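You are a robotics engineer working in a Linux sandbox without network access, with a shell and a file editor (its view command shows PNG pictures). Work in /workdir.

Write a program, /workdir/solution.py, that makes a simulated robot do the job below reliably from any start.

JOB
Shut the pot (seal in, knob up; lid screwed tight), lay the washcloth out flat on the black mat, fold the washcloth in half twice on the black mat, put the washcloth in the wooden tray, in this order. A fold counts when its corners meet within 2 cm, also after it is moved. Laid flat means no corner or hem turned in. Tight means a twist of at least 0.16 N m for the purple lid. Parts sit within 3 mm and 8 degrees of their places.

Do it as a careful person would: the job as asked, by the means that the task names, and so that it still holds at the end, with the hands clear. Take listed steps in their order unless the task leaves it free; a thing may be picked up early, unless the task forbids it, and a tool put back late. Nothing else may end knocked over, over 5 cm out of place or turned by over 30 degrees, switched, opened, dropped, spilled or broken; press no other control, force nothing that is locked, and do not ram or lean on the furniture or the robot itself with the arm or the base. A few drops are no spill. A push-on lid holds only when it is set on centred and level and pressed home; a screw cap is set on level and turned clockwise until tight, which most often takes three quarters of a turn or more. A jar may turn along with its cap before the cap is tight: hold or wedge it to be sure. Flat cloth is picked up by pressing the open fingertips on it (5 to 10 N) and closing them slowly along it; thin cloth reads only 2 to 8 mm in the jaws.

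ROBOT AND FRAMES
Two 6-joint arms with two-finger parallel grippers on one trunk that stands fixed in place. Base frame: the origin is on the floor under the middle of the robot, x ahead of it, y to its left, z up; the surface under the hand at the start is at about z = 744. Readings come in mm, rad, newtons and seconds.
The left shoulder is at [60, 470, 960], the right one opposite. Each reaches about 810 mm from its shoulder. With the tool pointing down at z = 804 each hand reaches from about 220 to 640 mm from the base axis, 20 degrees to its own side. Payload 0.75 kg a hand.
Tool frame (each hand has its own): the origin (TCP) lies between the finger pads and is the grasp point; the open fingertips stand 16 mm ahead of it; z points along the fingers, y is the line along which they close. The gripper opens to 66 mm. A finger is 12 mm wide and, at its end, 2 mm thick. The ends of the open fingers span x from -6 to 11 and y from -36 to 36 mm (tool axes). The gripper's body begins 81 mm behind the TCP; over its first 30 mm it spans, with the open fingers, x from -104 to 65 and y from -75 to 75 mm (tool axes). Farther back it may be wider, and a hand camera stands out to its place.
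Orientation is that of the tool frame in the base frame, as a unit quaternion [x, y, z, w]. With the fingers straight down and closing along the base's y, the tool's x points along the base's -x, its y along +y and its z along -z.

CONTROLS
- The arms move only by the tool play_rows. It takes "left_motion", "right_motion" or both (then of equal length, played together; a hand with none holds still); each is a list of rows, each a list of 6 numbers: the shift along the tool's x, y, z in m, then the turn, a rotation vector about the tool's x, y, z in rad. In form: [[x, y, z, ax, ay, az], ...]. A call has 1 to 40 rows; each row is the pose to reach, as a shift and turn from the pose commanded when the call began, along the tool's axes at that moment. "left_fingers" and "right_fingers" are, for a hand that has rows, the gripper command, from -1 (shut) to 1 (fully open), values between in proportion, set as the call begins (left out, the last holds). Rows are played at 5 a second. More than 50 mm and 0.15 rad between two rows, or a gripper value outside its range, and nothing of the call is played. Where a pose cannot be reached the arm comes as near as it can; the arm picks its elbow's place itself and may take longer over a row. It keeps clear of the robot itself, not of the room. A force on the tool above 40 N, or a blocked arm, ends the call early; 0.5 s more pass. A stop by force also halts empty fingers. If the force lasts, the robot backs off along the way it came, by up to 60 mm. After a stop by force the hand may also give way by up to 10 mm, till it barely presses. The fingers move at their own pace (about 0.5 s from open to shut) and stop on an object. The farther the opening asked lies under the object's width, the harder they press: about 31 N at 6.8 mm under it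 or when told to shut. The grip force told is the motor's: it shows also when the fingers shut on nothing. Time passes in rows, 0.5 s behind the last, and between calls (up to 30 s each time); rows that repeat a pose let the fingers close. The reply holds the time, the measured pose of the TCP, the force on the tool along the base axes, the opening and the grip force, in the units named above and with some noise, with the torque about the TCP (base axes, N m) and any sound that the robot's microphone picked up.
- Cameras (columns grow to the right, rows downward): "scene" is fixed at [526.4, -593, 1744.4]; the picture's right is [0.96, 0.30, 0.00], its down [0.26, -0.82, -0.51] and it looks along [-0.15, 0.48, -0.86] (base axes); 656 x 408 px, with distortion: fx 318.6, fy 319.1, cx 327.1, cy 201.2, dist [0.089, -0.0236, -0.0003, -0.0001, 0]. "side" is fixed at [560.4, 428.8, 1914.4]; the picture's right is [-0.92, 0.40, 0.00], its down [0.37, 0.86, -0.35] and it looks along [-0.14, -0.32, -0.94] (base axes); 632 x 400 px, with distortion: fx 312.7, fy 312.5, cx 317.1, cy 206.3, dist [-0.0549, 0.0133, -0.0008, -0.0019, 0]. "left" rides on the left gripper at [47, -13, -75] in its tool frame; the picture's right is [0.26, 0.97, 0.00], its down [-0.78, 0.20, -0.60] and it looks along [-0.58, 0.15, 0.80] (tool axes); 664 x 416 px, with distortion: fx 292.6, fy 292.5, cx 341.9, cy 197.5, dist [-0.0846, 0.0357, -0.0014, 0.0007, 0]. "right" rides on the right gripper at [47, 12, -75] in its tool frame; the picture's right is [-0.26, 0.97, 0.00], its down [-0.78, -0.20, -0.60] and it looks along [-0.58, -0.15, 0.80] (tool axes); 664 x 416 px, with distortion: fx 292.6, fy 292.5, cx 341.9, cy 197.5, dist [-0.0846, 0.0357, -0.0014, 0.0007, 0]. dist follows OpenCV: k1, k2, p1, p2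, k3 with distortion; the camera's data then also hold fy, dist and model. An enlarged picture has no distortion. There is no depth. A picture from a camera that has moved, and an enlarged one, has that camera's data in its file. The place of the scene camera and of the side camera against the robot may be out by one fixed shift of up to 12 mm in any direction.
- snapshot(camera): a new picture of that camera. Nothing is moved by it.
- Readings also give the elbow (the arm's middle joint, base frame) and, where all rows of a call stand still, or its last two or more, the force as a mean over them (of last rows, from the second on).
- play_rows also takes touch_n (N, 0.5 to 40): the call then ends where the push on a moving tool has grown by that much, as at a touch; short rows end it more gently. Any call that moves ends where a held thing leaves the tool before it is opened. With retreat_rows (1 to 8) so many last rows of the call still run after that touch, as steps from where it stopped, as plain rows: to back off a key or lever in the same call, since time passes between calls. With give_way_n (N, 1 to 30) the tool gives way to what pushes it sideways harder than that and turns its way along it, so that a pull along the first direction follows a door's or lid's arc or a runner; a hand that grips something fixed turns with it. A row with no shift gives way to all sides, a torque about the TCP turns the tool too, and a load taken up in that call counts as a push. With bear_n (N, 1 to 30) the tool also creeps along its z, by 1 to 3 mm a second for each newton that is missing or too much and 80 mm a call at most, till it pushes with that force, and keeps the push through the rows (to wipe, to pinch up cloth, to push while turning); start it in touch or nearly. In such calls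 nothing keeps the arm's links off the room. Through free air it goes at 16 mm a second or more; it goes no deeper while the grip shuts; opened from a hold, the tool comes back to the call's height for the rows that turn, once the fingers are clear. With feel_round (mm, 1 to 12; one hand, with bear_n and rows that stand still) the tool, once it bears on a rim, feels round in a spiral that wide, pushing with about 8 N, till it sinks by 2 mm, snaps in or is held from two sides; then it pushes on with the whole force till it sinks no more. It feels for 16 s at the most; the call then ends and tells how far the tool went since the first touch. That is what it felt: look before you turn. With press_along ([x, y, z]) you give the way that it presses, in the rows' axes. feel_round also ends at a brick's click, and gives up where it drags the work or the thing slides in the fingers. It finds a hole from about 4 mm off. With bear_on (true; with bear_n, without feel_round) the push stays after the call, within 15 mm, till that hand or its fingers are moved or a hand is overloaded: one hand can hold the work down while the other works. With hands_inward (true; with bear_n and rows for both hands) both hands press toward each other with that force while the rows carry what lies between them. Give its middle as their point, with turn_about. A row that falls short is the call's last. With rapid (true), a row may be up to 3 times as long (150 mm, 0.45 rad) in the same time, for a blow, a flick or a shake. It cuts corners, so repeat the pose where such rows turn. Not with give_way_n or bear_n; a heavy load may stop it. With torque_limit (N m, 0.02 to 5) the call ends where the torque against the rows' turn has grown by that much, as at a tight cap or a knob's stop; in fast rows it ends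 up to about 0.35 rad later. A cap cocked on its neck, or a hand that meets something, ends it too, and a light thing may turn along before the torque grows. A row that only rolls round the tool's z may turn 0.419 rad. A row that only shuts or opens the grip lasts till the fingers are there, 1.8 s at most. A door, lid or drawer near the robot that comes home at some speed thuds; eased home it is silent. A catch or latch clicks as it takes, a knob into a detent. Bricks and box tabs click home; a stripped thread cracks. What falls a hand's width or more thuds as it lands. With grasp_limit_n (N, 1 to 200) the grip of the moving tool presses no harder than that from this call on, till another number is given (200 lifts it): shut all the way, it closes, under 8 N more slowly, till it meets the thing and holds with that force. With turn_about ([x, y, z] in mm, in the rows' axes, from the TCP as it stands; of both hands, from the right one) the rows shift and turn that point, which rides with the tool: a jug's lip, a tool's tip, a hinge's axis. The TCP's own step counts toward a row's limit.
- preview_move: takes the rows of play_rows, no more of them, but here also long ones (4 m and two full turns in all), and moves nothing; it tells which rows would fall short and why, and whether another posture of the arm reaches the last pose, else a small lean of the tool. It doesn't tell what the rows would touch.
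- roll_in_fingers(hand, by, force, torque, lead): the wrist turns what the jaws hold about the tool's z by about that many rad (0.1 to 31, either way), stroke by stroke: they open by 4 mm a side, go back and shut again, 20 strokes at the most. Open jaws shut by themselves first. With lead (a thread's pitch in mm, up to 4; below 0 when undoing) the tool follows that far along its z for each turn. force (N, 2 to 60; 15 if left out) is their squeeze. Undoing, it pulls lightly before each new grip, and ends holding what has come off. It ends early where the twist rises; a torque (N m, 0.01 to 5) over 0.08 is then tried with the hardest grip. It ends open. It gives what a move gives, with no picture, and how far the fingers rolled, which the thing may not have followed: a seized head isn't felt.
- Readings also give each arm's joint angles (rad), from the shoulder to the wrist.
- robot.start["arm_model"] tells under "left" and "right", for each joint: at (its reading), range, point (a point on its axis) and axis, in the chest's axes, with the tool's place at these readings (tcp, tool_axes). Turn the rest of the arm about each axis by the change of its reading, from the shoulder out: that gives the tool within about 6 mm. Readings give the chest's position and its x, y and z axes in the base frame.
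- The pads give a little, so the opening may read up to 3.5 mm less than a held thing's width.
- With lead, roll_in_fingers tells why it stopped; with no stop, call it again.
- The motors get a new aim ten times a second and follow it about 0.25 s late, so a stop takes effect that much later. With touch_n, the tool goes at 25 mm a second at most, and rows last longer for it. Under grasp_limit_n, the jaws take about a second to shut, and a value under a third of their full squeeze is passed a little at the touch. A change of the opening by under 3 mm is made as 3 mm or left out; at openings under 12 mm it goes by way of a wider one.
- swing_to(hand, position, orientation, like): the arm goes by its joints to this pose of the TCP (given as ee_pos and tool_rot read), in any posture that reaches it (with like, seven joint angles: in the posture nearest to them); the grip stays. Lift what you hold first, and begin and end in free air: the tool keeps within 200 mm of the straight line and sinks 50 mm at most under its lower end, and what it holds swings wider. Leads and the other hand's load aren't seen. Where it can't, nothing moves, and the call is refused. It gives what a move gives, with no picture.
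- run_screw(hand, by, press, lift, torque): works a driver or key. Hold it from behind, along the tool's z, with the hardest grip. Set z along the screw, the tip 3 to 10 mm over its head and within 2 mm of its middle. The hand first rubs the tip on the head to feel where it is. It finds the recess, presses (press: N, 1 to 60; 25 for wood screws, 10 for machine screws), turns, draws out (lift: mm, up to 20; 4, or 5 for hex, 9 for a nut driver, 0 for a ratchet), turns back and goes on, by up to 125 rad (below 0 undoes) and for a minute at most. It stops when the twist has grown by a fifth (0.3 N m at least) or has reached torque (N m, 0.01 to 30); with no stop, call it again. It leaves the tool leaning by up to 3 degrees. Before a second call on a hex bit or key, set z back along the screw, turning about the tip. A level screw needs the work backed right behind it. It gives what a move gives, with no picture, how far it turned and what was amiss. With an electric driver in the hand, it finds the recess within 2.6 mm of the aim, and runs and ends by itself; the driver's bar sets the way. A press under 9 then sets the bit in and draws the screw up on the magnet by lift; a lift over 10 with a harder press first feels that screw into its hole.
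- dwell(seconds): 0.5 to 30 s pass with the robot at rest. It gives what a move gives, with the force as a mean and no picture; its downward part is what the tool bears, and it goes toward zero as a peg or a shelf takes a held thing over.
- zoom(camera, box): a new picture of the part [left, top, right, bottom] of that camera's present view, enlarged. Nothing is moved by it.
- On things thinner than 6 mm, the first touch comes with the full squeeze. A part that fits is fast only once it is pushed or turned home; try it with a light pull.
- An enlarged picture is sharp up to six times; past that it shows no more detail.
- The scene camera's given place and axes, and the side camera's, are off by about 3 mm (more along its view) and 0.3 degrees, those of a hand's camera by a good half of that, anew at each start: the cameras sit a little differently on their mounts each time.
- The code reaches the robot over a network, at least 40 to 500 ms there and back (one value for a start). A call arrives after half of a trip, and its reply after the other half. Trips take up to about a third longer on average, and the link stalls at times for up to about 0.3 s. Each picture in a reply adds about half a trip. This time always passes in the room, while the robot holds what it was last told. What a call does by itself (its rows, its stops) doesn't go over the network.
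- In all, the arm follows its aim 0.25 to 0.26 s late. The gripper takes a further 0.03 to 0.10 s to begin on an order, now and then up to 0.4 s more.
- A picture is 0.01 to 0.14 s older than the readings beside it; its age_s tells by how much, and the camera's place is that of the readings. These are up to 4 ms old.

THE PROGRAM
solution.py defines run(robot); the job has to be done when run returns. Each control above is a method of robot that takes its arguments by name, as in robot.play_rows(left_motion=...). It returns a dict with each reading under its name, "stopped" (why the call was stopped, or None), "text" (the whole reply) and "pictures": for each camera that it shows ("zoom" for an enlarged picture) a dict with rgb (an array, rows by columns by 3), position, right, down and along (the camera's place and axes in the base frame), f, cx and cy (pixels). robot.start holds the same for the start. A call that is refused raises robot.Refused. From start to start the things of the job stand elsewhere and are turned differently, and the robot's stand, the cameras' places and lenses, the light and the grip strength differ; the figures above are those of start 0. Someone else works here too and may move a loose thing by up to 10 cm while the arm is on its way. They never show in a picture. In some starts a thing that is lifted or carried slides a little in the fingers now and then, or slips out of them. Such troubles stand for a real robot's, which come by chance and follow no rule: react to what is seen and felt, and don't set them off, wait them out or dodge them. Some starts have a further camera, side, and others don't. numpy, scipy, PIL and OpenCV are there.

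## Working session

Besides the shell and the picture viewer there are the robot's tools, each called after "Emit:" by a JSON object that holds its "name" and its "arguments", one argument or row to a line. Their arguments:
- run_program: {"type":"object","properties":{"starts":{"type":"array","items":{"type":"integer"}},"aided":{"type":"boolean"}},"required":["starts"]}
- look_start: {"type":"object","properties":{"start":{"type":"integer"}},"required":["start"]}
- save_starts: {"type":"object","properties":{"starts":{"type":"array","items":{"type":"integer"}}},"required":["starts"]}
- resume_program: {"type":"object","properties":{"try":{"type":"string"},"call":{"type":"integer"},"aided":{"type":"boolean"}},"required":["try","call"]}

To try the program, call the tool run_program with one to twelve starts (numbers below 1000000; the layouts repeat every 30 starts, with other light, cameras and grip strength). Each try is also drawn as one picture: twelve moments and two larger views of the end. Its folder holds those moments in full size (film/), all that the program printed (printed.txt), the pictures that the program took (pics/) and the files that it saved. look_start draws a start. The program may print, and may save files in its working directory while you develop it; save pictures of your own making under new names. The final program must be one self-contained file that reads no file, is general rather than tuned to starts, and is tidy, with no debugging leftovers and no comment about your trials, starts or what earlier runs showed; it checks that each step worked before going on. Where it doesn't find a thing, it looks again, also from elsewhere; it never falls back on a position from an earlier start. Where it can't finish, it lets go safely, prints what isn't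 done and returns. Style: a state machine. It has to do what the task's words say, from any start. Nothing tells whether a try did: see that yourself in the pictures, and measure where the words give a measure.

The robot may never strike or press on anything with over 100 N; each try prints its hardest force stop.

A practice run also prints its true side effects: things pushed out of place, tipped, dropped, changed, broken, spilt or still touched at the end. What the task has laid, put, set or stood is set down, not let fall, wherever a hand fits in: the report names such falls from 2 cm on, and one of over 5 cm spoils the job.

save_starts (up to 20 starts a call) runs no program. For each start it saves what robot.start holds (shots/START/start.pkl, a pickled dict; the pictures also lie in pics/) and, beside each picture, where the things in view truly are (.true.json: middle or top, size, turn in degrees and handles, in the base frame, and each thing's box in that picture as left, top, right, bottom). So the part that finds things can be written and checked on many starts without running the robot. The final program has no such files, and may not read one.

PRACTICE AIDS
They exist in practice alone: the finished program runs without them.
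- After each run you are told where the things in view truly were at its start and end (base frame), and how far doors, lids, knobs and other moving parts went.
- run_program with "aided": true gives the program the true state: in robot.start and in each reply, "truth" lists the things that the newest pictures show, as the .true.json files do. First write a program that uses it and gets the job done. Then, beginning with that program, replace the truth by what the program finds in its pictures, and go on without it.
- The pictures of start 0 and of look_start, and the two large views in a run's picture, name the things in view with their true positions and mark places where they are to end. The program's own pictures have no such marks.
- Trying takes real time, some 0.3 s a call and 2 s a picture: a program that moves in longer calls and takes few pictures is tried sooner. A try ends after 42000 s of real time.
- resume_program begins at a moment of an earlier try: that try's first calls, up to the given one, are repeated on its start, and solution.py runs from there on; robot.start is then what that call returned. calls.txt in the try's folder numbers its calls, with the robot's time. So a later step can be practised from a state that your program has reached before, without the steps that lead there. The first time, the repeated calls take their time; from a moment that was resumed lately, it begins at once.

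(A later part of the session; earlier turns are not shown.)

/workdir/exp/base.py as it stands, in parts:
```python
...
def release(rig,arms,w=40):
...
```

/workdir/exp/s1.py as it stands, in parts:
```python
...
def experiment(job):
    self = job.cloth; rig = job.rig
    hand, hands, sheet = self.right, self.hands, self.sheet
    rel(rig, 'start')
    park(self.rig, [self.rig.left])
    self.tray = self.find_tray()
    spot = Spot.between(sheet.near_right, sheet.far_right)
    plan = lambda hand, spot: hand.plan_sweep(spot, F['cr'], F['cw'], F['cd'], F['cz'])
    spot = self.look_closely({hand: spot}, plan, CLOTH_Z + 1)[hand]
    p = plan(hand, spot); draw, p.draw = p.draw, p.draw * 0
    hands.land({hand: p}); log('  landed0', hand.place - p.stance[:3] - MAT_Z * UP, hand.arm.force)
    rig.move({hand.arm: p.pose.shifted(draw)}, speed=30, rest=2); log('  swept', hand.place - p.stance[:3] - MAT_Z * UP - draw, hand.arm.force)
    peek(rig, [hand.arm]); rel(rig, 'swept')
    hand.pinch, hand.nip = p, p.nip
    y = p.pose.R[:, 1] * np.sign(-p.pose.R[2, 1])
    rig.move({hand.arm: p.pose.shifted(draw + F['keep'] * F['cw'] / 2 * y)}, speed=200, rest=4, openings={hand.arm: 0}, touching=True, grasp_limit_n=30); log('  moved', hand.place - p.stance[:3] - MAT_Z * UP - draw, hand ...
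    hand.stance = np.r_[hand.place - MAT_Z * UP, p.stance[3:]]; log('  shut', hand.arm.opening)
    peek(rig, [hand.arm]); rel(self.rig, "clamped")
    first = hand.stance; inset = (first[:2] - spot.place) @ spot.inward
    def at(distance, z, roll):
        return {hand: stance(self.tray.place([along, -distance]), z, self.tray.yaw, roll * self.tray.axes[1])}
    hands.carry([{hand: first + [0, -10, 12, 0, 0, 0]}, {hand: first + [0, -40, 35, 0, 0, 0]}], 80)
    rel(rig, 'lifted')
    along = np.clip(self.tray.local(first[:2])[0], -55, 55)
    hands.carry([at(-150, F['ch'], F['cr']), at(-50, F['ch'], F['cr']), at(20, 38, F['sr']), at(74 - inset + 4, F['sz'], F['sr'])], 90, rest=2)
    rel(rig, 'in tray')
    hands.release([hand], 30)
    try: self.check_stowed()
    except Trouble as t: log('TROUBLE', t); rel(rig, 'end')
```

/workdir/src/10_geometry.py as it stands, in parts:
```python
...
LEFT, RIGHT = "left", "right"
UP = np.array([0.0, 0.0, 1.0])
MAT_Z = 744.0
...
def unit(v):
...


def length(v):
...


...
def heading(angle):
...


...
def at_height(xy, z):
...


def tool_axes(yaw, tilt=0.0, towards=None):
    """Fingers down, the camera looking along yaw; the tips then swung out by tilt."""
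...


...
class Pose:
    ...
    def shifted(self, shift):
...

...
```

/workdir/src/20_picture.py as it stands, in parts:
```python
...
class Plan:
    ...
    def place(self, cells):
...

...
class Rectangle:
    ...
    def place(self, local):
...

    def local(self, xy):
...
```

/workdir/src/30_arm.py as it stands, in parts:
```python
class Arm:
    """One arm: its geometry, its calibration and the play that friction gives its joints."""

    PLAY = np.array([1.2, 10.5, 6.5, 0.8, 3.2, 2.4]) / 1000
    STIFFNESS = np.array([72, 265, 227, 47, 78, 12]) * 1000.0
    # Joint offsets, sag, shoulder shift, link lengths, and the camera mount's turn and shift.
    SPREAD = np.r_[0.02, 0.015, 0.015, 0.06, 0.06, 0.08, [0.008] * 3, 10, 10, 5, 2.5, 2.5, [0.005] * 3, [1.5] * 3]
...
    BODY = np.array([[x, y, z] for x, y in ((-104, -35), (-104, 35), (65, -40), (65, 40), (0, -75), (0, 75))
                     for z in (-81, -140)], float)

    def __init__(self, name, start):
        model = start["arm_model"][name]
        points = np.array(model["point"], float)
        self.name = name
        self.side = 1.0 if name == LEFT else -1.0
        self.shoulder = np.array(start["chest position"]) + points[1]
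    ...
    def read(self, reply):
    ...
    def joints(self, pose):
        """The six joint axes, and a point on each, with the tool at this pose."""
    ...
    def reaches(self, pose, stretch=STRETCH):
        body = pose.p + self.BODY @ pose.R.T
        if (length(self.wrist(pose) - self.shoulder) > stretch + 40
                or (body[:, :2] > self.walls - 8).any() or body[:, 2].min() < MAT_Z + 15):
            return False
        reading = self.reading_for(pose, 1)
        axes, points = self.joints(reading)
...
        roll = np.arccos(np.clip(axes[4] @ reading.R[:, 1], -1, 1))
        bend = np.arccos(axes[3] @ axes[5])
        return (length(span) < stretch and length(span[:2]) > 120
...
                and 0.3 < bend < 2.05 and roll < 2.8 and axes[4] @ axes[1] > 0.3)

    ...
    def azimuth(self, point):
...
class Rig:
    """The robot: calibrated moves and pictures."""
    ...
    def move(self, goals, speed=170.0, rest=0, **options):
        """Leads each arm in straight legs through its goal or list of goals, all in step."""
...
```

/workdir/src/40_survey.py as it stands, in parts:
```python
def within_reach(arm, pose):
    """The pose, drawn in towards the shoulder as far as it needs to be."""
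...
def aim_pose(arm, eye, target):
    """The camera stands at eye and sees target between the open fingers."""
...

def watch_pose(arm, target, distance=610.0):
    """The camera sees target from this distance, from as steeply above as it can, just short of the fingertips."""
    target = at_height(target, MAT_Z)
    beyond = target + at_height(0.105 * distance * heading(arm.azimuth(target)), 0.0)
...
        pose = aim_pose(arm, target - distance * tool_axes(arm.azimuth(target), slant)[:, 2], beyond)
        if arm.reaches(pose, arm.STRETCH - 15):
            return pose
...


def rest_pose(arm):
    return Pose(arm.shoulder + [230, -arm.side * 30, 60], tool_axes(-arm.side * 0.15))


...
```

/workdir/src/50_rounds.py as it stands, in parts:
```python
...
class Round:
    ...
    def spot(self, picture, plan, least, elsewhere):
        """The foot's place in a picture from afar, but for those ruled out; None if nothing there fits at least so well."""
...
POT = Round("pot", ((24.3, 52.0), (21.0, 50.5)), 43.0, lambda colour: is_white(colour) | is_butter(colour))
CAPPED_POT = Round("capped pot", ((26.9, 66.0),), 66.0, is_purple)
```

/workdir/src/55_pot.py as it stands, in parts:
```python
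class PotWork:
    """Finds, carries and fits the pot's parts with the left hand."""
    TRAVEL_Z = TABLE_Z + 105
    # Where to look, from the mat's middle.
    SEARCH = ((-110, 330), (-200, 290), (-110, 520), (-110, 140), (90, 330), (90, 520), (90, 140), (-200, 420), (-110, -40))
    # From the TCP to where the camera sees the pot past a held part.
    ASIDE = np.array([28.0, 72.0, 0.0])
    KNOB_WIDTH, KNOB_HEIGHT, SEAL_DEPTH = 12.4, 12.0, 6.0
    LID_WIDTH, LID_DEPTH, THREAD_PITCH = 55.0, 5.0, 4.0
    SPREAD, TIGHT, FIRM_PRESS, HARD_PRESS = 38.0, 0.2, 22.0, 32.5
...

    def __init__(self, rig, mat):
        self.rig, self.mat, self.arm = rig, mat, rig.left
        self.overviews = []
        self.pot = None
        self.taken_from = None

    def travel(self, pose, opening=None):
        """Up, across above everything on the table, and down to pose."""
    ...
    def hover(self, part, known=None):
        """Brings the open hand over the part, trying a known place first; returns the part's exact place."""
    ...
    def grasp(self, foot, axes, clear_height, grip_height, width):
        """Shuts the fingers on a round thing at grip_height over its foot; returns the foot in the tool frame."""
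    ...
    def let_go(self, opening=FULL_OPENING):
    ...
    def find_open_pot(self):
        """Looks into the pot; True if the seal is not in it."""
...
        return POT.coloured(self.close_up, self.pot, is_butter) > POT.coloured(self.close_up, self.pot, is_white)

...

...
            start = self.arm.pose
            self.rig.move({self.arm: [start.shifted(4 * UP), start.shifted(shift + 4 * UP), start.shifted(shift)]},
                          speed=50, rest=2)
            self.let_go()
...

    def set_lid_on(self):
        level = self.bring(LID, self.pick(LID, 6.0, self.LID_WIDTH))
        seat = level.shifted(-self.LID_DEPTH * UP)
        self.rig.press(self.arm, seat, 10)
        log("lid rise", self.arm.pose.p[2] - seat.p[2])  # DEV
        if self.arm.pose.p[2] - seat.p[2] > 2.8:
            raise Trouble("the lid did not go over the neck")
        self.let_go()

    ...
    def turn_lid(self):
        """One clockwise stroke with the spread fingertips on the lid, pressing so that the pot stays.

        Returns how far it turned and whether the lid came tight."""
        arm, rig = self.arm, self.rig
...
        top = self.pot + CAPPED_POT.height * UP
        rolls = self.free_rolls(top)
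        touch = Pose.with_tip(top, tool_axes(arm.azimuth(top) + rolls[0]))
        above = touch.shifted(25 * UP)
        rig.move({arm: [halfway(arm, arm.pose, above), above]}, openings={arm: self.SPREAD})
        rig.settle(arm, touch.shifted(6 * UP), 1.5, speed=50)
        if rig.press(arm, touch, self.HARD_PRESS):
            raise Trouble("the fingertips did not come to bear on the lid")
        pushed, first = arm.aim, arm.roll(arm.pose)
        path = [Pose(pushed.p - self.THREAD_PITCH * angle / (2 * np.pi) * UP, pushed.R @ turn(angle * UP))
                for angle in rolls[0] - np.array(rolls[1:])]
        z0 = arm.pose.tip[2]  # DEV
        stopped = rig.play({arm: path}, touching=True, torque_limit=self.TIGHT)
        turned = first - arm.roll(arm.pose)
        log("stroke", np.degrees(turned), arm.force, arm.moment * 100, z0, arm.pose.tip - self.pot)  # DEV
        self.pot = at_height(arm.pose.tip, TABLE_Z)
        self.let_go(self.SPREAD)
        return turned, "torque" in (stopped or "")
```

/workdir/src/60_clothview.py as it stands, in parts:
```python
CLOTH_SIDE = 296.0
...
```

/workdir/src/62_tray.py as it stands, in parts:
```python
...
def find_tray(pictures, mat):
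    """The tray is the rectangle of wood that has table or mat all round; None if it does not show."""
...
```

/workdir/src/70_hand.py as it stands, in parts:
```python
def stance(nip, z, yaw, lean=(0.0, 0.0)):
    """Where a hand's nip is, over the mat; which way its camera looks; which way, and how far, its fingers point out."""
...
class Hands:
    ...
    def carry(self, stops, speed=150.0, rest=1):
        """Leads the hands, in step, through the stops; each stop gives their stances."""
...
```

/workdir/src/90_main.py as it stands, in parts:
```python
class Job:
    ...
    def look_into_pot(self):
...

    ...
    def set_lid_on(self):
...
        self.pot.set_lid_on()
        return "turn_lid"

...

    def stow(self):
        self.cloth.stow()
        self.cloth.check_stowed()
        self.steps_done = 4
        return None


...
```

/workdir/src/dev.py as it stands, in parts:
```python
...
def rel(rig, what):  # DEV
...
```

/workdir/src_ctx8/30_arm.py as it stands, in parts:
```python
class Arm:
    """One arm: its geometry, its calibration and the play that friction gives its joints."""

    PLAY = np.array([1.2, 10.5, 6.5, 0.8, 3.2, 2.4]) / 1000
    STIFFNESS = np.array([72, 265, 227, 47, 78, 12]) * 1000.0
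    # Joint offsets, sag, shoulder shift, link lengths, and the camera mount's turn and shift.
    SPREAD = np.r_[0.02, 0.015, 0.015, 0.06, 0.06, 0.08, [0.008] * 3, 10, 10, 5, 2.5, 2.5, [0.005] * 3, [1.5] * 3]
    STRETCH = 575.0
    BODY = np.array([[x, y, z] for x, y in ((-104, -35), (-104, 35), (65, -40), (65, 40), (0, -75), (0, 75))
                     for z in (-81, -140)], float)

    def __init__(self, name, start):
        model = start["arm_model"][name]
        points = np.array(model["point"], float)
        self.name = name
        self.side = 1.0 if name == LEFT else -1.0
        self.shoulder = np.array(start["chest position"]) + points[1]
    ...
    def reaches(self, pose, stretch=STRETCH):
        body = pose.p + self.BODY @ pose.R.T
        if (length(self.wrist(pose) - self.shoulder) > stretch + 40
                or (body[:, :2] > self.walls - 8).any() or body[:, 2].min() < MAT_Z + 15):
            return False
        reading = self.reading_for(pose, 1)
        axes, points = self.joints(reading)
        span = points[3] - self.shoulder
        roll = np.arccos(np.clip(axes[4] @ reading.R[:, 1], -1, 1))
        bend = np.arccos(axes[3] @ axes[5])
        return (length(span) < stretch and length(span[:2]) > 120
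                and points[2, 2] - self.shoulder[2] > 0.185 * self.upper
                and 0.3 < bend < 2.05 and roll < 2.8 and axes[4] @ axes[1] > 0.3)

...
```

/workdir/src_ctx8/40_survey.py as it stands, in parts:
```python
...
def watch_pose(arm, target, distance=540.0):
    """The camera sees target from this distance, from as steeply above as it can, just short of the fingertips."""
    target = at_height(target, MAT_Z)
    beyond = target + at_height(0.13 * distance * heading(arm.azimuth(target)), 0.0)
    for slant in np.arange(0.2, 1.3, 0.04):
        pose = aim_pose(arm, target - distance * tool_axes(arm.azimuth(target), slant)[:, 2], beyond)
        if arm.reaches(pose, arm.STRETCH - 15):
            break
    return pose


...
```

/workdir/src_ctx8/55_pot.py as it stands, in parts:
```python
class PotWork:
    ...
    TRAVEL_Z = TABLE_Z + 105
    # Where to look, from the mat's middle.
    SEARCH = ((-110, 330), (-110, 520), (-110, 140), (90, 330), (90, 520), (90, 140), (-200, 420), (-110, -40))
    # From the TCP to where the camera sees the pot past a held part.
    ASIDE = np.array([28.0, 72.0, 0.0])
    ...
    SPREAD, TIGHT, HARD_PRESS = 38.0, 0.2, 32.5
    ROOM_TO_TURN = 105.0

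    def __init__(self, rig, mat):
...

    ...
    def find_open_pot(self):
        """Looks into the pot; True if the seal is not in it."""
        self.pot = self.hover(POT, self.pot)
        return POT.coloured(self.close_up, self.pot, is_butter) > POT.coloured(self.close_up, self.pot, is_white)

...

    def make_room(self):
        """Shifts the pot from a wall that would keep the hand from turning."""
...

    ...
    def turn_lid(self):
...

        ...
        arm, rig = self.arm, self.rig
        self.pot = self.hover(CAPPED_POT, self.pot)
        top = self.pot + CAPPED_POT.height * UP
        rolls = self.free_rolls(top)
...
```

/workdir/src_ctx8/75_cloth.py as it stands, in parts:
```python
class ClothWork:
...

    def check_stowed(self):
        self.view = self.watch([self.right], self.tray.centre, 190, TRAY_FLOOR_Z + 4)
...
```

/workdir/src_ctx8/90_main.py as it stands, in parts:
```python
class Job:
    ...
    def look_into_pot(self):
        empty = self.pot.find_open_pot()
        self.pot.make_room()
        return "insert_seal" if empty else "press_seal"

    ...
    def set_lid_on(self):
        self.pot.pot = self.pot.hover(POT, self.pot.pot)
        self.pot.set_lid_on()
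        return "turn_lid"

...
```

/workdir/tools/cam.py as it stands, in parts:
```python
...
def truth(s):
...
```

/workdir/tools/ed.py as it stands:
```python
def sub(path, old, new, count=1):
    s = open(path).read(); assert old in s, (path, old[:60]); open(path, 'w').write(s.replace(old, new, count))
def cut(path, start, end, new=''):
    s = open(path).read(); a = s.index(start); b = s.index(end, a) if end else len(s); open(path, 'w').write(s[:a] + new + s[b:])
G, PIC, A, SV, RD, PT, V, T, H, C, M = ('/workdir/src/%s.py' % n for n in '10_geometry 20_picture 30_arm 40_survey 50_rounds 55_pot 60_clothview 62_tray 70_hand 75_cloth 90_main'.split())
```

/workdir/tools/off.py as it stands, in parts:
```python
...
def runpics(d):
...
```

```bash
cd /workdir && grep -n "elbow_lean\|ELBOW" src/30_arm.py; PYTHONPATH=tools python3 - <<'E'
from ed import *
sub(A, '''    STRETCH = 575.0
''', '''    # How far the wrist may be from the shoulder, and the elbow behind it.
    STRETCH, ELBOW_ROOM = 575.0, 100.0
''')
sub(A, '''        span = points[3] - self.shoulder
        roll = np.arccos''', '''        elbow, span = points[2:4] - self.shoulder
        roll = np.arccos''')
sub(A, '''                and points[2, 2] - self.shoulder[2] > 0.185 * self.upper
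''', '''                and elbow[2] > 0.185 * self.upper and elbow[:2] @ unit(span[:2]) > -self.ELBOW_ROOM
''')
sub(SV, '''    for slant in np.arange(0.2, 1.3, 0.04):
        pose = aim_pose(arm, target - distance * tool_axes(arm.azimuth(target), slant)[:, 2], beyond)
        if arm.reaches(pose, arm.STRETCH - 15):
            break
    return pose
''', '''    for slant in np.r_[0.2:1.3:0.04, 0.16:-0.6:-0.04]:
        pose = aim_pose(arm, target - distance * tool_axes(arm.azimuth(target), slant)[:, 2], beyond)
        if arm.reaches(pose, arm.STRETCH - 15):
            return pose
    return within_reach(arm, aim_pose(arm, arm.shoulder + at_height(330 * heading(arm.azimuth(target)), 120), beyond))
''')
cut(PT, '    def make_room(self):', '    def set_lid_on', '''    def find_pot(self, part):
        """Brings the hand over the pot, which it first shifts from the table's edge, and from walls that leave no room."""
        self.pot = self.hover(part, self.pot)
        nearest = [self.mat.centre[0] - self.NEAREST, -np.inf]
        shift = at_height(np.clip(self.pot[:2], nearest, self.arm.walls - self.ROOM_TO_TURN) - self.pot[:2], 0.0)
        if length(shift) > 12:
            self.grasp(self.pot, self.arm.pose.R, part.height + 8, 28.0, self.LID_WIDTH - 1)
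            start = self.arm.pose
            self.rig.move({self.arm: [start.shifted(4 * UP), start.shifted(shift + 4 * UP), start.shifted(shift)]},
                          speed=50, rest=2)
            self.let_go()
            self.pot = self.hover(part, self.pot + shift)

''')
sub(PT, '''        self.pot = self.hover(POT, self.pot)
        return POT.coloured''', '''        self.find_pot(POT)
        return POT.coloured''')
sub(PT, '''        self.pot = self.hover(CAPPED_POT, self.pot)
''', '''        self.find_pot(CAPPED_POT)
''')
sub(PT, '''    ROOM_TO_TURN = 105.0
''', '''    # The pot is to stand this far from the walls, and at most this much nearer to the robot than the mat's middle.
    ROOM_TO_TURN, NEAREST = 110.0, 205.0
''')
sub(M, '''        empty = self.pot.find_open_pot()
        self.pot.make_room()
        return "insert_seal" if empty or self.seal_is_out else "press_seal"''', '''        return "insert_seal" if self.pot.find_open_pot() or self.seal_is_out else "press_seal"''')
sub(M, "        self.pot.pot = self.pot.hover(POT, self.pot.pot)\n", "        self.pot.find_pot(POT)\n")
E
cat > /tmp/w.py <<'E'
exec(open("/workdir/tools/off.py").read())
s=start(22); L=Arm(LEFT,s); R=Arm(RIGHT,s)
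def info(a,p):
    pts=a.joints(p)[1]; e,sp=pts[2:4]-a.shoulder
    return int(e[:2]@unit(sp[:2])), int(length(sp)), bool(a.reaches(p))
print('rest',info(L,rest_pose(L)))
for m in ((440,0),(440,100),(490,0),(540,0),(590,50)):
    L.walls=R.walls=np.array(m)+[305,652]
    print(m,[info(L,watch_pose(L,np.add(m,q),400)) for q in PotWork.SEARCH])
    print('   ',[info(a,watch_pose(a,np.add(m,q))) for a,q in ((L,(0,380)),(R,(0,-380)),(L,(0,0)),(L,(-150,450)),(R,(-100,-420)),(R,(100,190)),(L,(200,550)),(R,(250,199)))])
E
python3 /tmp/w.py
```

```text
rest (-65, 348, True)
(440, 0) [(-6, 411, True), (-55, 377, True), (-35, 390, True), (115, 505, True), (182, 559, True), (162, 544, True), (185, 558, True), (-83, 360, True), (167, 542, True)]
    [(97, 457, True), (98, 459, True), (69, 552, True), (-44, 325, False), (132, 475, True), (108, 536, True), (47, 541, True), (139, 533, True)]
(440, 100) [(-37, 389, True), (-93, 354, True), (-1, 414, True), (44, 448, True), (161, 543, True), (163, 544, True), (174, 551, True), (-83, 360, True), (182, 559, True)]
    [(100, 459, True), (-74, 486, True), (23, 533, True), (-47, 320, False), (121, 470, True), (143, 544, True), (72, 554, True), (173, 542, True)]
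(490, 0) [(38, 444, True), (-18, 402, True), (13, 425, True), (149, 533, True), (168, 546, True), (173, 551, True), (187, 556, True), (-75, 365, True), (173, 544, True)]
    [(-63, 491, True), (-62, 492, True), (70, 547, True), (131, 474, True), (116, 468, True), (142, 559, True), (67, 546, True), (153, 534, True)]
(540, 0) [(84, 480, True), (22, 432, True), (62, 463, True), (166, 546, True), (177, 550, True), (183, 556, True), (191, 555, True), (-25, 397, True), (182, 549, True)]
    [(-18, 512, True), (-16, 513, True), (74, 543, True), (116, 467, True), (101, 460, True), (148, 556, True), (88, 552, True), (169, 538, True)]
(590, 50) [(118, 508, True), (44, 448, True), (120, 509, True), (175, 554, True), (178, 546, True), (179, 547, True), (194, 554, True), (19, 430, True), (174, 543, True)]
    [(24, 534, True), (44, 544, True), (79, 546, True), (100, 459, True), (-60, 493, True), (172, 558, True), (85, 536, True), (204, 550, True)]
```

```bash
cd /workdir && PYTHONPATH=tools python3 - <<'E'
from ed import *
cut(SV, 'def watch_pose(', 'def rest_pose', '''def watch_pose(arm, target, farthest=610.0):
    """The camera sees target from as far off and as steeply above as it can, just short of the fingertips."""
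    target, azimuth = at_height(target, MAT_Z), arm.azimuth(target)
    for distance in np.arange(farthest, 250, -40):
        beyond = target + at_height(0.105 * distance * heading(azimuth), 0.0)
        for slant in np.r_[0.2:1.3:0.04, 0.16:-0.1:-0.04]:
            pose = aim_pose(arm, target - distance * tool_axes(azimuth, slant)[:, 2], beyond)
            if arm.reaches(pose, arm.STRETCH - 15):
                return pose
    return rest_pose(arm)


''')
E
sed -i 's/return int(e\[:2\]@unit(sp\[:2\])), int(length(sp)), bool(a.reaches(p))/return int(e[:2]@unit(sp[:2])), int(p.p[2]), int(np.degrees(tilt_of(p.R)))/' /tmp/w.py; time python3 /tmp/w.py
```

```text
rest (-65, 1020, 0)
(440, 0) [(-6, 1052, 11), (-55, 1052, 11), (-35, 1052, 11), (115, 1052, 11), (182, 1052, 11), (162, 1052, 11), (185, 1041, 6), (-83, 1055, 15), (167, 1037, 6)]
    [(-54, 1193, 6), (-53, 1193, 6), (69, 1203, 9), (-85, 1140, 11), (-33, 1141, 12), (108, 1131, 20), (47, 1203, 9), (139, 1086, 26)]
(440, 100) [(-37, 1052, 11), (-93, 1054, 13), (-1, 1052, 11), (44, 1052, 11), (161, 1052, 11), (163, 1050, 9), (174, 1047, 8), (-83, 1055, 15), (182, 1052, 11)]
    [(-64, 1193, 6), (-74, 1213, 7), (23, 1213, 8), (-74, 1140, 11), (-71, 1168, 7), (143, 1101, 24), (72, 1203, 9), (173, 1053, 31)]
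(490, 0) [(38, 1052, 11), (-18, 1052, 11), (13, 1052, 11), (149, 1052, 11), (168, 1044, 6), (173, 1047, 8), (187, 1032, 6), (-75, 1052, 11), (173, 1032, 6)]
    [(-63, 1213, 8), (-62, 1213, 7), (70, 1193, 11), (-38, 1140, 11), (-31, 1173, 8), (142, 1131, 20), (67, 1193, 11), (153, 1069, 29)]
(540, 0) [(84, 1052, 11), (22, 1052, 11), (62, 1052, 11), (166, 1050, 9), (177, 1037, 6), (183, 1041, 6), (191, 1021, 9), (-25, 1052, 11), (182, 1027, 8)]
    [(-18, 1213, 8), (-16, 1213, 7), (74, 1182, 13), (-36, 1172, 8), (-59, 1193, 6), (148, 1116, 22), (88, 1182, 13), (169, 1053, 31)]
(590, 50) [(118, 1052, 11), (44, 1052, 11), (120, 1052, 11), (175, 1050, 9), (178, 1027, 8), (179, 1027, 8), (194, 1015, 11), (19, 1052, 11), (174, 1027, 8)]
    [(24, 1213, 8), (44, 1213, 7), (79, 1182, 13), (-63, 1193, 6), (-60, 1213, 7), (172, 1086, 26), (85, 1158, 17), (204, 1017, 35)]
real	0m1.553s
user	0m1.611s
sys	0m0.097s
```

```bash
cd /workdir
cp -r src src_ctx21a; grep -n "def find_pot\|ELBOW_ROOM\|def centre_seal" src/*.py; awk '/STATE stow 1/{f=1} f' runs/174_start40/log.txt | grep -v "^.*cloth \[" | cut -c1-200 | head -30; for d in runs/174_*; do grep -h "REL in tray" $d/log.txt | cut -c1-170; done; ls runs/174_start40 | tail -22 | tr '\n' ' '
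```

```text
src/30_arm.py:9:    STRETCH, ELBOW_ROOM = 575.0, 100.0
src/30_arm.py:117:                and elbow[2] > 0.185 * self.upper and elbow[:2] @ unit(span[:2]) > -self.ELBOW_ROOM
src/55_pot.py:155:    def centre_seal(self, turns):
src/55_pot.py:180:    def find_pot(self, part):
src/90_main.py:98:    def centre_seal(self):
[241 376s] STATE stow 1
[242 379s] checkpoint 242_stow
[246 384s] tray [ 613.4 -398.1] 9.0 1.35
[248 389s] view area 0.11 []
[248 389s]   close look right [448.7 -89.7] [ 0.4 -1.5] err [ -30. -153.]
[250 393s]   landed right [447.9 -86.8   2.8] off [1.5 1.9 2.1] yaw 16.15 lean [-2.9  9.9] roll 9.52 [-11.3 -13.1  19.1]
[251 394s]   shut right 6.1 moved [4.4 7.5 4.2] roll 10.17 [-4.  -6.8 15. ]
[253 394s] REL clamped BR [479,62,1] TR-BR [-8,6,3] BL [481,60,15] TL-BL [-7,8,-9] BL-BR [2,-2,14] ALL 16.9 xy 12.8
[254 396s]   carried right 2.9 [ 461.2 -118.1   37.3] off [-2.2 -0.3 -5.7] yaw 16.15 tilt 10.17
[255 396s] tray [ 613.4 -398.1] 9.0 1.33
[256 403s]   carried right 2.9 [ 579.2 -416.2   26.7] off [ 0.7 49.2 14.7] yaw 9.0 tilt 2.39
[257 403s] REL in tray BR [604,-283,-3] TR-BR [-9,7,3] BL [604,-282,11] TL-BL [-7,7,-9] BL-BR [0,1,14] ALL 15.4 xy 11.4
[258 405s]    told: {'right hand out of reach, approached as far as the arm can': "row 1 (row 1: the arm can't take that pose from this posture; short by 0.0 mm and 0.07 rad)"}
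[263 410s] view area 0.21 [([614, -293], 88, 1.0, [144, 120]), ([468, -331], 81, 1.0, [132, 144]), ([645, -408], 88, 0.5, [120, 150])]
[263 410s] sheet [ 557.2 -375.5] sides [151.2 130.3 146.3 123.1] fill 0.986 gaps [8.  0.2 3.1 3.1] share 0.211 blunt [21. 13. 13. 10.] turn 15.94
[264 410s] REL stowed BR [611,-300,-3] TR-BR [-9,7,3] BL [612,-301,11] TL-BL [-7,9,-9] BL-BR [1,-1,14] ALL 16.9 xy 12.8
[265 410s] CORNER [265] [ 615.3 -292.4] 752.0
[268 412s] tray [ 645.4 -538.1] 21.0 1.24
[268 412s] TROUBLE stow the cloth does not lie within the tray
[269 412s] HALT stow
[269 412s] real seconds 1164.18
[331 588s] REL in tray BR [632,-298,3] TR-BR [-2,7,1] BL [627,-292,11] TL-BL [0,3,-6] BL-BR [-5,6,8] ALL 11.2 xy 10.3
[254 455s] REL in tray BR [557,-252,3] TR-BR [-6,10,1] BL [553,-245,9] TL-BL [-1,1,-4] BL-BR [-4,7,6] ALL 11.7 xy 11.7
[255 440s] REL in tray BR [521,-300,3] TR-BR [-2,2,4] BL [519,-300,9] TL-BL [-4,4,-2] BL-BR [-2,0,6] ALL 8.2 xy 7.2
[329 584s] REL in tray BR [692,-261,3] TR-BR [-1,0,2] BL [691,-301,9] TL-BL [-3,33,-2] BL-BR [-1,-40,6] ALL 40.5 xy 40.0
[257 403s] REL in tray BR [604,-283,-3] TR-BR [-9,7,3] BL [604,-282,11] TL-BL [-7,7,-9] BL-BR [0,1,14] ALL 15.4 xy 11.4
[295 464s] REL in tray BR [563,-335,3] TR-BR [-3,11,0] BL [562,-324,7] TL-BL [0,0,-2] BL-BR [-1,11,4] ALL 11.7 xy 11.4
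[276 436s] REL in tray BR [498,-251,3] TR-BR [-4,4,3] BL [523,-279,3] TL-BL [-27,32,4] BL-BR [25,-28,0] ALL 43.3 xy 43.2
[257 434s] REL in tray BR [525,-334,3] TR-BR [-5,11,3] BL [532,-332,7] TL-BL [-2,1,-3] BL-BR [7,2,4] ALL 15.0 xy 15.0
[262 424s] REL in tray BR [493,-276,3] TR-BR [1,7,2] BL [498,-268,10] TL-BL [1,-2,-3] BL-BR [5,8,7] ALL 11.7 xy 9.4
[243 375s] REL in tray BR [579,-306,3] TR-BR [-3,8,1] BL [574,-296,6] TL-BL [-1,0,-1] BL-BR [-5,10,3] ALL 11.8 xy 11.7
d178_peek.jpg d180_hang.jpg d189_view.jpg d200_view.jpg d203_view.jpg d207_peek.jpg d215_peek.jpg d219_hang.jpg d223_view.jpg d226_own.jpg d227_view.jpg d238_view.jpg d248_view.jpg d252_peek.jpg d263_view.jpg d269_trouble.jpg film.png lags.pkl log.txt pics.pkl printed.txt solution.py 
```

```bash
cd /workdir && for d in runs/16[2-9]_* runs/17[0-4]_*; do if grep -q "REL stowed" $d/log.txt; then echo "$(basename $d) $(grep '\] tray' $d/log.txt | sed 's/.*tray//' | awk '{printf "%s %s %s %s |", $1,$2,$3,$4}') $(awk '/STATE stow 1/{f=1} f&&/carried/' $d/log.txt | sed -n 2p | sed 's/.*off//' | cut -c1-22)"; fi; done
```

```text
162_start0 [ 490.5 -366.4] 0.0 |[ 490.5 -362.4] 0.0 |[ 490.5 -366.4] 0.0 |  [2.5 7.1 5.1] yaw 0.0
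162_start12 [ 581.7 -375.5] 6.0 |[ 577.7 -379.5] 6.0 |[ 581.7 -375.5] 6.0 |  [2.  5.2 1.3] yaw 6.0
162_start14 [ 467.8 -370.2] 0.0 |[ 459.8 -370.2] 0.0 |[ 467.8 -370.2] 0.0 |  [-0.4  5.8  1.7] yaw 
162_start2 [ 511.8 -324. ] |[ 507.8 -324. ] |[ 511.8 -324. ] |  [-0.1  5.8  3. ] yaw 
162_start24 [ 512.4 -303.9] -6.0 |[ 512.4 -303.9] -6.0 |[ 512.4 -303.9] -6.0 |  [1.7 5.8 7.3] yaw -6.
162_start3 [ 542.1 -376.4] 0.0 |[ 542.1 -380.4] 0.0 |[ 542.1 -376.4] 0.0 |  [1.8 3.2 5.7] yaw 0.0
163_start12 [ 581.7 -375.5] 6.0 |[ 581.7 -375.5] 6.0 | 
164_start12 [ 581.7 -375.5] 6.0 |[ 581.7 -375.5] 6.0 | 
168_start13 [ 493.9 -364.1] -9.0 |[ 493.9 -364.1] -9.0 |[ 493.9 -364.1] -9.0 |  [-0.5  4.9  3. ] yaw 
168_start15 [ 573.9 -337.1] -3.0 |[ 569.9 -337.1] -3.0 |[ 573.9 -337.1] -3.0 |  [-1.4  3.6  2.8] yaw 
168_start7 [ 550. -340.7] 0.0 |[ 550. -336.7] 3.0 |[ 550. -340.7] 0.0 |  [-0.2  7.4  2.4] yaw 
170_start13 [ 493.9 -364.1] -9.0 |[ 493.9 -364.1] -9.0 |[ 493.9 -364.1] -9.0 | 
171_start13 [ 493.9 -364.1] -9.0 |[ 493.9 -364.1] -9.0 |[ 493.9 -364.1] -9.0 | 
174_start27 [ 604.5 -371.2] -6.0 |[ 588.5 -363.2] -6.0 |[ 604.5 -371.2] -6.0 |  [-0.7  5.6  2.2] yaw 
174_start28 [ 535.8 -327.8] -6.0 |[ 535.8 -331.8] -6.0 |[ 535.8 -327.8] -6.0 |  [0.2 5.1 3.3] yaw -6.
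174_start29 [ 504. -377.3] 3.0 |[ 504. -377.3] 3.0 |[ 504. -377.3] 3.0 |  [1.5 5.  2.7] yaw 3.0
174_start35 [ 654.5 -353.7] -18.0 |[ 654.5 -353.7] -18.0 |[ 654.5 -353.7] -18.0 |  [-0.7  5.4 -0.1] yaw 
174_start40 [ 613.4 -398.1] 9.0 |[ 613.4 -398.1] 9.0 |[ 645.4 -538.1] 21.0 |  [ 0.7 49.2 14.7] yaw 
174_start46 [ 536.4 -399.4] -6.0 |[ 536.4 -399.4] -6.0 |[ 536.4 -399.4] -6.0 |  [1.  6.  2.3] yaw -6.
174_start48 [ 474.7 -323.8] 0.0 |[ 474.7 -323.8] 0.0 |[ 474.7 -323.8] 0.0 |  [1.6 5.2 4.8] yaw 0.0
174_start49 [ 487.4 -399.1] -18.0 |[ 487.4 -399.1] -18.0 |[ 491.4 -399.1] -18.0 |  [3.  6.7 0.5] yaw -18
174_start50 [ 472. -351.2] 0.0 |[ 472. -347.2] 0.0 |[ 472. -347.2] 3.0 |  [2.9 6.1 0.7] yaw 0.0
174_start55 [ 559.9 -380.7] 0.0 |[ 559.9 -376.7] 0.0 |[ 559.9 -380.7] 0.0 |  [1.5 5.9 3.6] yaw 0.0
```

```bash
cd /workdir && cat tools/cs.py | head -20; python3 - <<'E'
exec(open("/workdir/tools/off.py").read())
P=runpics('runs/174_start40')
print([(n,p.camera,p.truth['cloth tray']['top'] if 'cloth tray' in p.truth else None) for n,p in P.items() if n>243])
ims=[cv2.resize(P[n].rgb,(660,412)) for n in (255,262,263,269) if n in P]
cv2.imwrite('viz/a.png',np.vstack([np.hstack(ims[:2]),np.hstack(ims[2:4])])[...,::-1])
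E
```

```text
import sys,re
exec(open("/workdir/tools/off.py").read())
# cs.py RUN:n,n,.. : raw pictures side by side
rows=[]
for a in sys.argv[1:]:
    r,ns=a.split(':'); P=runpics('/workdir/runs/'+r); ims=[]
    for n in map(int,ns.split(',')):
        im=cv2.resize(P[n].rgb,(400,250),interpolation=cv2.INTER_AREA); cv2.putText(im,'%s %d %s'%(r,n,P[n].camera),(2,12),0,.45,(255,0,0)); ims.append(im)
    rows.append(np.hstack(ims))
w=max(r.shape[1] for r in rows); cv2.imwrite('/workdir/viz/a.png',np.vstack([np.pad(r,((0,0),(0,w-r.shape[1]),(0,0))) for r in rows])[...,::-1])
[(244, 'scene', [615.0, -400.0, 746.0]), (246, 'right', [615.0, -400.0, 746.0]), (248, 'right', [615.0, -400.0, 746.0]), (252, 'right', [615.0, -400.0, 746.0]), (253, 'scene', [615.0, -400.0, 746.0]), (255, 'scene', [615.0, -400.0, 746.0]), (257, 'scene', [648.0, -521.0, 746.0]), (262, 'right', [646.0, -541.0, 746.0]), (263, 'scene', [646.0, -541.0, 746.0]), (264, 'scene', [646.0, -541.0, 746.0]), (265, 'right', [646.0, -541.0, 746.0]), (266, 'scene', [646.0, -541.0, 746.0]), (268, 'right', [646.0, -541.0, 746.0]), (269, 'scene', [646.0, -541.0, 746.0])]
```

View /workdir/viz/a.png

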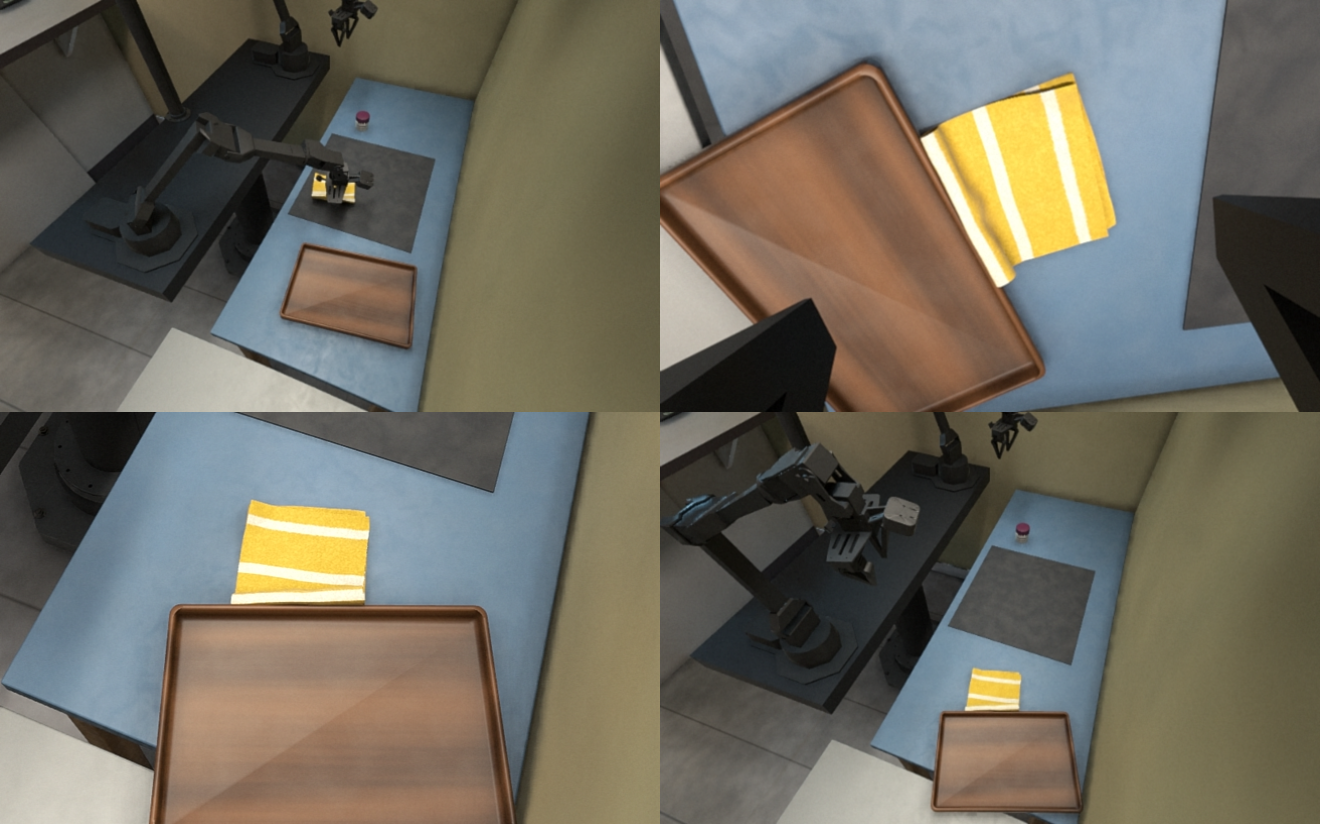

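```bash
cd /workdir && PYTHONPATH=tools python3 - <<'E'
from ed import *
cut(C, '''        first = hand.stance
        hands.carry([{hand: first + np.r_[-distance''', '    def check_stowed', '''        first = hand.stance

        def at(back, z):
            along = np.clip(self.tray.local(first[:2])[0], -45, 45)
            return {hand: stance(self.tray.place([along, back + depth - CLOTH_SIDE / 4 - 4]), z, self.tray.yaw)}

        hands.carry([{hand: first + np.r_[-distance * spot.inward, z, 0, 0, 0]} for distance, z in ((5, 15), (40, 42))], 80)
        self.follow_tray()
        hands.carry([at(205, 66), at(130, 66)], 90)
        self.follow_tray()
        hands.carry([at(90, 56), at(35, 35), at(0, 12)], 90, rest=2)
        rel(self.rig, "in tray")  # DEV
        hands.release([hand], 24)

''')
sub(C, '''    def stow(self):
''', '''    def follow_tray(self):
        tray = self.find_tray()
        if tray is not None and length(tray.centre - self.tray.centre) > 20:
            self.tray = tray

    def stow(self):
''')
E
cat tools/qs.py; python3 tools/qs.py 16 17 | cut -c1-200; ls -la runs/1[67]*/pics.pkl | wc -l
```

```text
import sys,glob,re,numpy as np
rows=[]
for d in sorted(sum((glob.glob('/workdir/runs/%s*'%a) for a in sys.argv[1:]),[])):
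    try: L=open(d+'/log.txt').read().split('\n')
    except: continue
    sh=None;notch=''
    for i,l in enumerate(L):
        if '] sheet' in l: sh=l
        if 'TAIL' in l: notch=re.search(r'notch \[(.*?)\]',l); notch='%.0f'%np.linalg.norm(np.array(notch[1].split(),float)) if notch else '-'
        m=re.search(r'REL (fold2|stowed) BR \S+ TR-BR (\S+) BL \S+ TL-BL (\S+) BL-BR (\S+) ALL (\S+)',l)
        if m and sh:
            s=np.array(re.search(r'sides \[(.*?)\]',sh)[1].split(),float); f=re.search(r'fill (\S+)',sh)[1]; c='C' if 'CORNER' in L[i+1]+L[min(i+2,len(L)-1)] else ' '
            rows.append((float(m[5]),'%s %s %s %s T%s t%s B%s %s f%s n%s %s'%(d.split('/')[-1].replace('start','').ljust(6),re.match(r'\[(\d+)',sh)[1],m[1][:1],m[5].rjust(4),m[2].ljust(11),m[3].ljust(11),m[4].ljust(12),s.round().astype(int),f[:4],notch,c)))
for r in sorted(rows): print(r[1])
174_29 261 s  8.2 T[-2,3,4]    t[-4,3,-2]   B[-2,1,6]     [149 145 147 145] f1.00 n2 C
174_48 257 f 10.2 T[-8,5,4]    t[-3,-1,-1]  B[-4,1,7]     [144 144 154 145] f0.98 n13 C
162_0  205 s 10.4 T[-3,9,1]    t[-1,3,-4]   B[1,7,7]      [149 146 144 148] f0.97 n4  
174_50 268 s 10.5 T[1,7,2]     t[1,-1,-2]   B[5,7,6]      [155 145 149 150] f0.96 n2 C
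174_27 337 s 11.2 T[-2,7,1]    t[0,3,-6]    B[-5,6,8]     [148 143 148 149] f0.97 n2 C
162_12 281 f 11.3 T[-4,9,2]    t[-3,3,-7]   B[-4,1,10]    [142 147 149 152] f1.02 n2  
174_28 260 s 11.7 T[-6,10,1]   t[-1,0,-4]   B[-4,8,6]     [146 151 148 147] f0.98 n2 C
174_46 301 s 11.7 T[-2,11,0]   t[0,0,-2]    B[-1,11,4]    [146 146 146 143] f0.99 n4 C
174_55 249 s 11.8 T[-3,8,1]    t[-1,0,-1]   B[-5,10,3]    [152 142 147 144] f0.98 n2 C
162_24 263 s 12.2 T[-2,11,-1]  t[-2,-1,-6]  B[-1,10,7]    [147 142 143 147] f1.01 n19  
174_29 236 f 12.6 T[-3,3,4]    t[-8,4,-4]   B[-2,3,7]     [150 142 153 140] f1.00 n2 C
170_13 251 s 13.2 T[0,9,1]     t[2,3,-8]    B[4,6,11]     [150 144 148 146] f0.97 n2 C
171_13 228 f 13.4 T[-4,9,1]    t[-2,2,-6]   B[-4,8,10]    [147 141 153 146] f0.97 n2 C
161_24 203 s 13.5 T[-4,2,2]    t[0,1,-9]    B[6,1,11]     [155 143 147 149] f1.02 n  
171_13 251 s 13.5 T[1,10,0]    t[0,2,-6]    B[1,9,10]     [148 145 148 147] f0.97 n2 C
162_2  220 f 13.6 T[-6,7,0]    t[-2,1,-3]   B[1,-3,6]     [145 142 151 152] f1.00 n12  
174_50 243 f 13.6 T[-3,10,1]   t[-2,0,-3]   B[2,12,6]     [150 139 152 147] f0.98 n2 C
160_24 191 s 13.8 T[-2,2,2]    t[0,0,-10]   B[8,-1,11]    [158 142 145 146] f0.99 n  
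170_13 228 f 13.9 T[-5,10,1]   t[0,4,-8]    B[0,7,12]     [152 135 153 147] f0.99 n2 C
168_21 474 f 14.5 T[-12,8,1]   t[-4,1,-1]   B[-5,7,3]     [148 147 151 148] f0.99 n17 C
174_49 263 s 15.7 T[-5,11,3]   t[-2,1,-3]   B[7,1,4]      [157 150 147 141] f0.97 n18 C
174_28 235 f 15.8 T[-9,11,0]   t[-6,-1,-6]  B[-4,13,8]    [146 136 149 139] f1.03 n2 C
174_40 238 f 16.6 T[-8,6,3]    t[-1,2,-10]  B[-5,5,15]    [145 138 150 146] f1.01 n13 C
174_55 224 f 16.8 T[-8,12,1]   t[-1,-1,-1]  B[-11,12,4]   [149 140 150 149] f0.98 n2 C
174_40 263 s 16.9 T[-9,7,3]    t[-7,9,-9]   B[1,-1,14]    [151 130 146 123] f0.98 n13 C
174_49 238 f 17.3 T[-13,11,3]  t[-5,-1,-4]  B[4,10,4]     [155 140 154 148] f0.97 n18 C
162_2  259 s 18.2 T[-1,0,2]    t[-2,0,-3]   B[7,-16,5]    [156 150 145 156] f0.99 n12  
162_24 224 f 18.5 T[-12,14,-2] t[-2,-2,-5]  B[-11,7,6]    [137 150 149 148] f1.01 n19  
168_15 254 f 18.6 T[-10,15,-4] t[1,-1,-5]   B[-13,13,3]   [139 137 147 145] f1.01 n2 C
174_46 276 f 18.6 T[-11,15,0]  t[1,-1,-2]   B[-9,15,3]    [140 141 153 154] f0.99 n4 C
168_13 222 f 19.2 T[-12,15,0]  t[-3,3,-8]   B[-7,7,11]    [143 146 152 150] f0.99 n17 C
162_0  166 f 19.9 T[-13,15,1]  t[0,-2,-5]   B[-9,12,8]    [143 142 149 148] f0.99 n4  
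174_27 312 f 20.6 T[-9,10,1]   t[1,2,-6]    B[-16,11,7]   [139 140 146 151] f0.99 n2 C
168_13 246 s 23.7 T[-6,19,0]   t[-8,17,-7]  B[4,0,10]     [150 143 144 168] f1.00 n17 C
162_3  186 s 24.6 T[-9,18,4]   t[2,1,-2]    B[-24,2,5]    [138 144 135 148] f1.12 n30  
168_4  418 f 26.4 T[-17,20,-3] t[-1,0,-10]  B[-13,19,7]   [142 130 149 160] f0.99 n20 C
163_12 331 s 26.6 T[-2,4,6]    t[-1,4,-4]   B[-7,-22,8]   [148 165 146 159] f1.00 n  
162_3  147 f 27.5 T[-12,12,4]  t[1,-2,-2]   B[-27,2,5]    [144 131 150 149] f1.03 n30  
168_7  309 s 27.6 T[-19,20,0]  t[-1,0,-3]   B[-4,13,3]    [151 148 144 151] f0.97 n29 C
164_12 328 s 27.7 T[-3,3,3]    t[3,21,-4]   B[-11,-23,8]  [147 150 144 156] f0.99 n  
168_7  285 f 29.8 T[-25,16,-3] t[-1,-4,-2]  B[-11,20,-1]  [149 154 149 144] f0.99 n29 C
174_35 310 f 30.4 T[-3,0,1]    t[-18,10,3]  B[18,-22,2]   [152 147 160 153] f0.98 n- C
162_12 336 s 31.4 T[-2,6,3]    t[-9,28,-4]  B[-1,-25,8]   [147 147 147 158] f0.99 n2  
162_14 189 f 34.8 T[-31,9,13]  t[1,-1,-6]   B[-4,6,7]     [153 140 151 144] f1.03 n15  
174_35 335 s 38.3 T[-1,0,2]    t[-4,32,-1]  B[0,-38,5]    [147 151 140 158] f1.01 n- C
174_48 282 s 41.9 T[-4,4,3]    t[-26,31,4]  B[24,-27,0]   [142 143 147 159] f1.07 n13 C
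162_14 228 s 50.4 T[-22,16,11] t[-5,11,-2]  B[15,-16,-1]  [160 142 151 137] f1.09 n15  
168_15 278 s 55.2 T[3,54,-11]  t[1,4,-3]    B[3,50,-7]    [146 131 136 156] f0.95 n2 C
51
```

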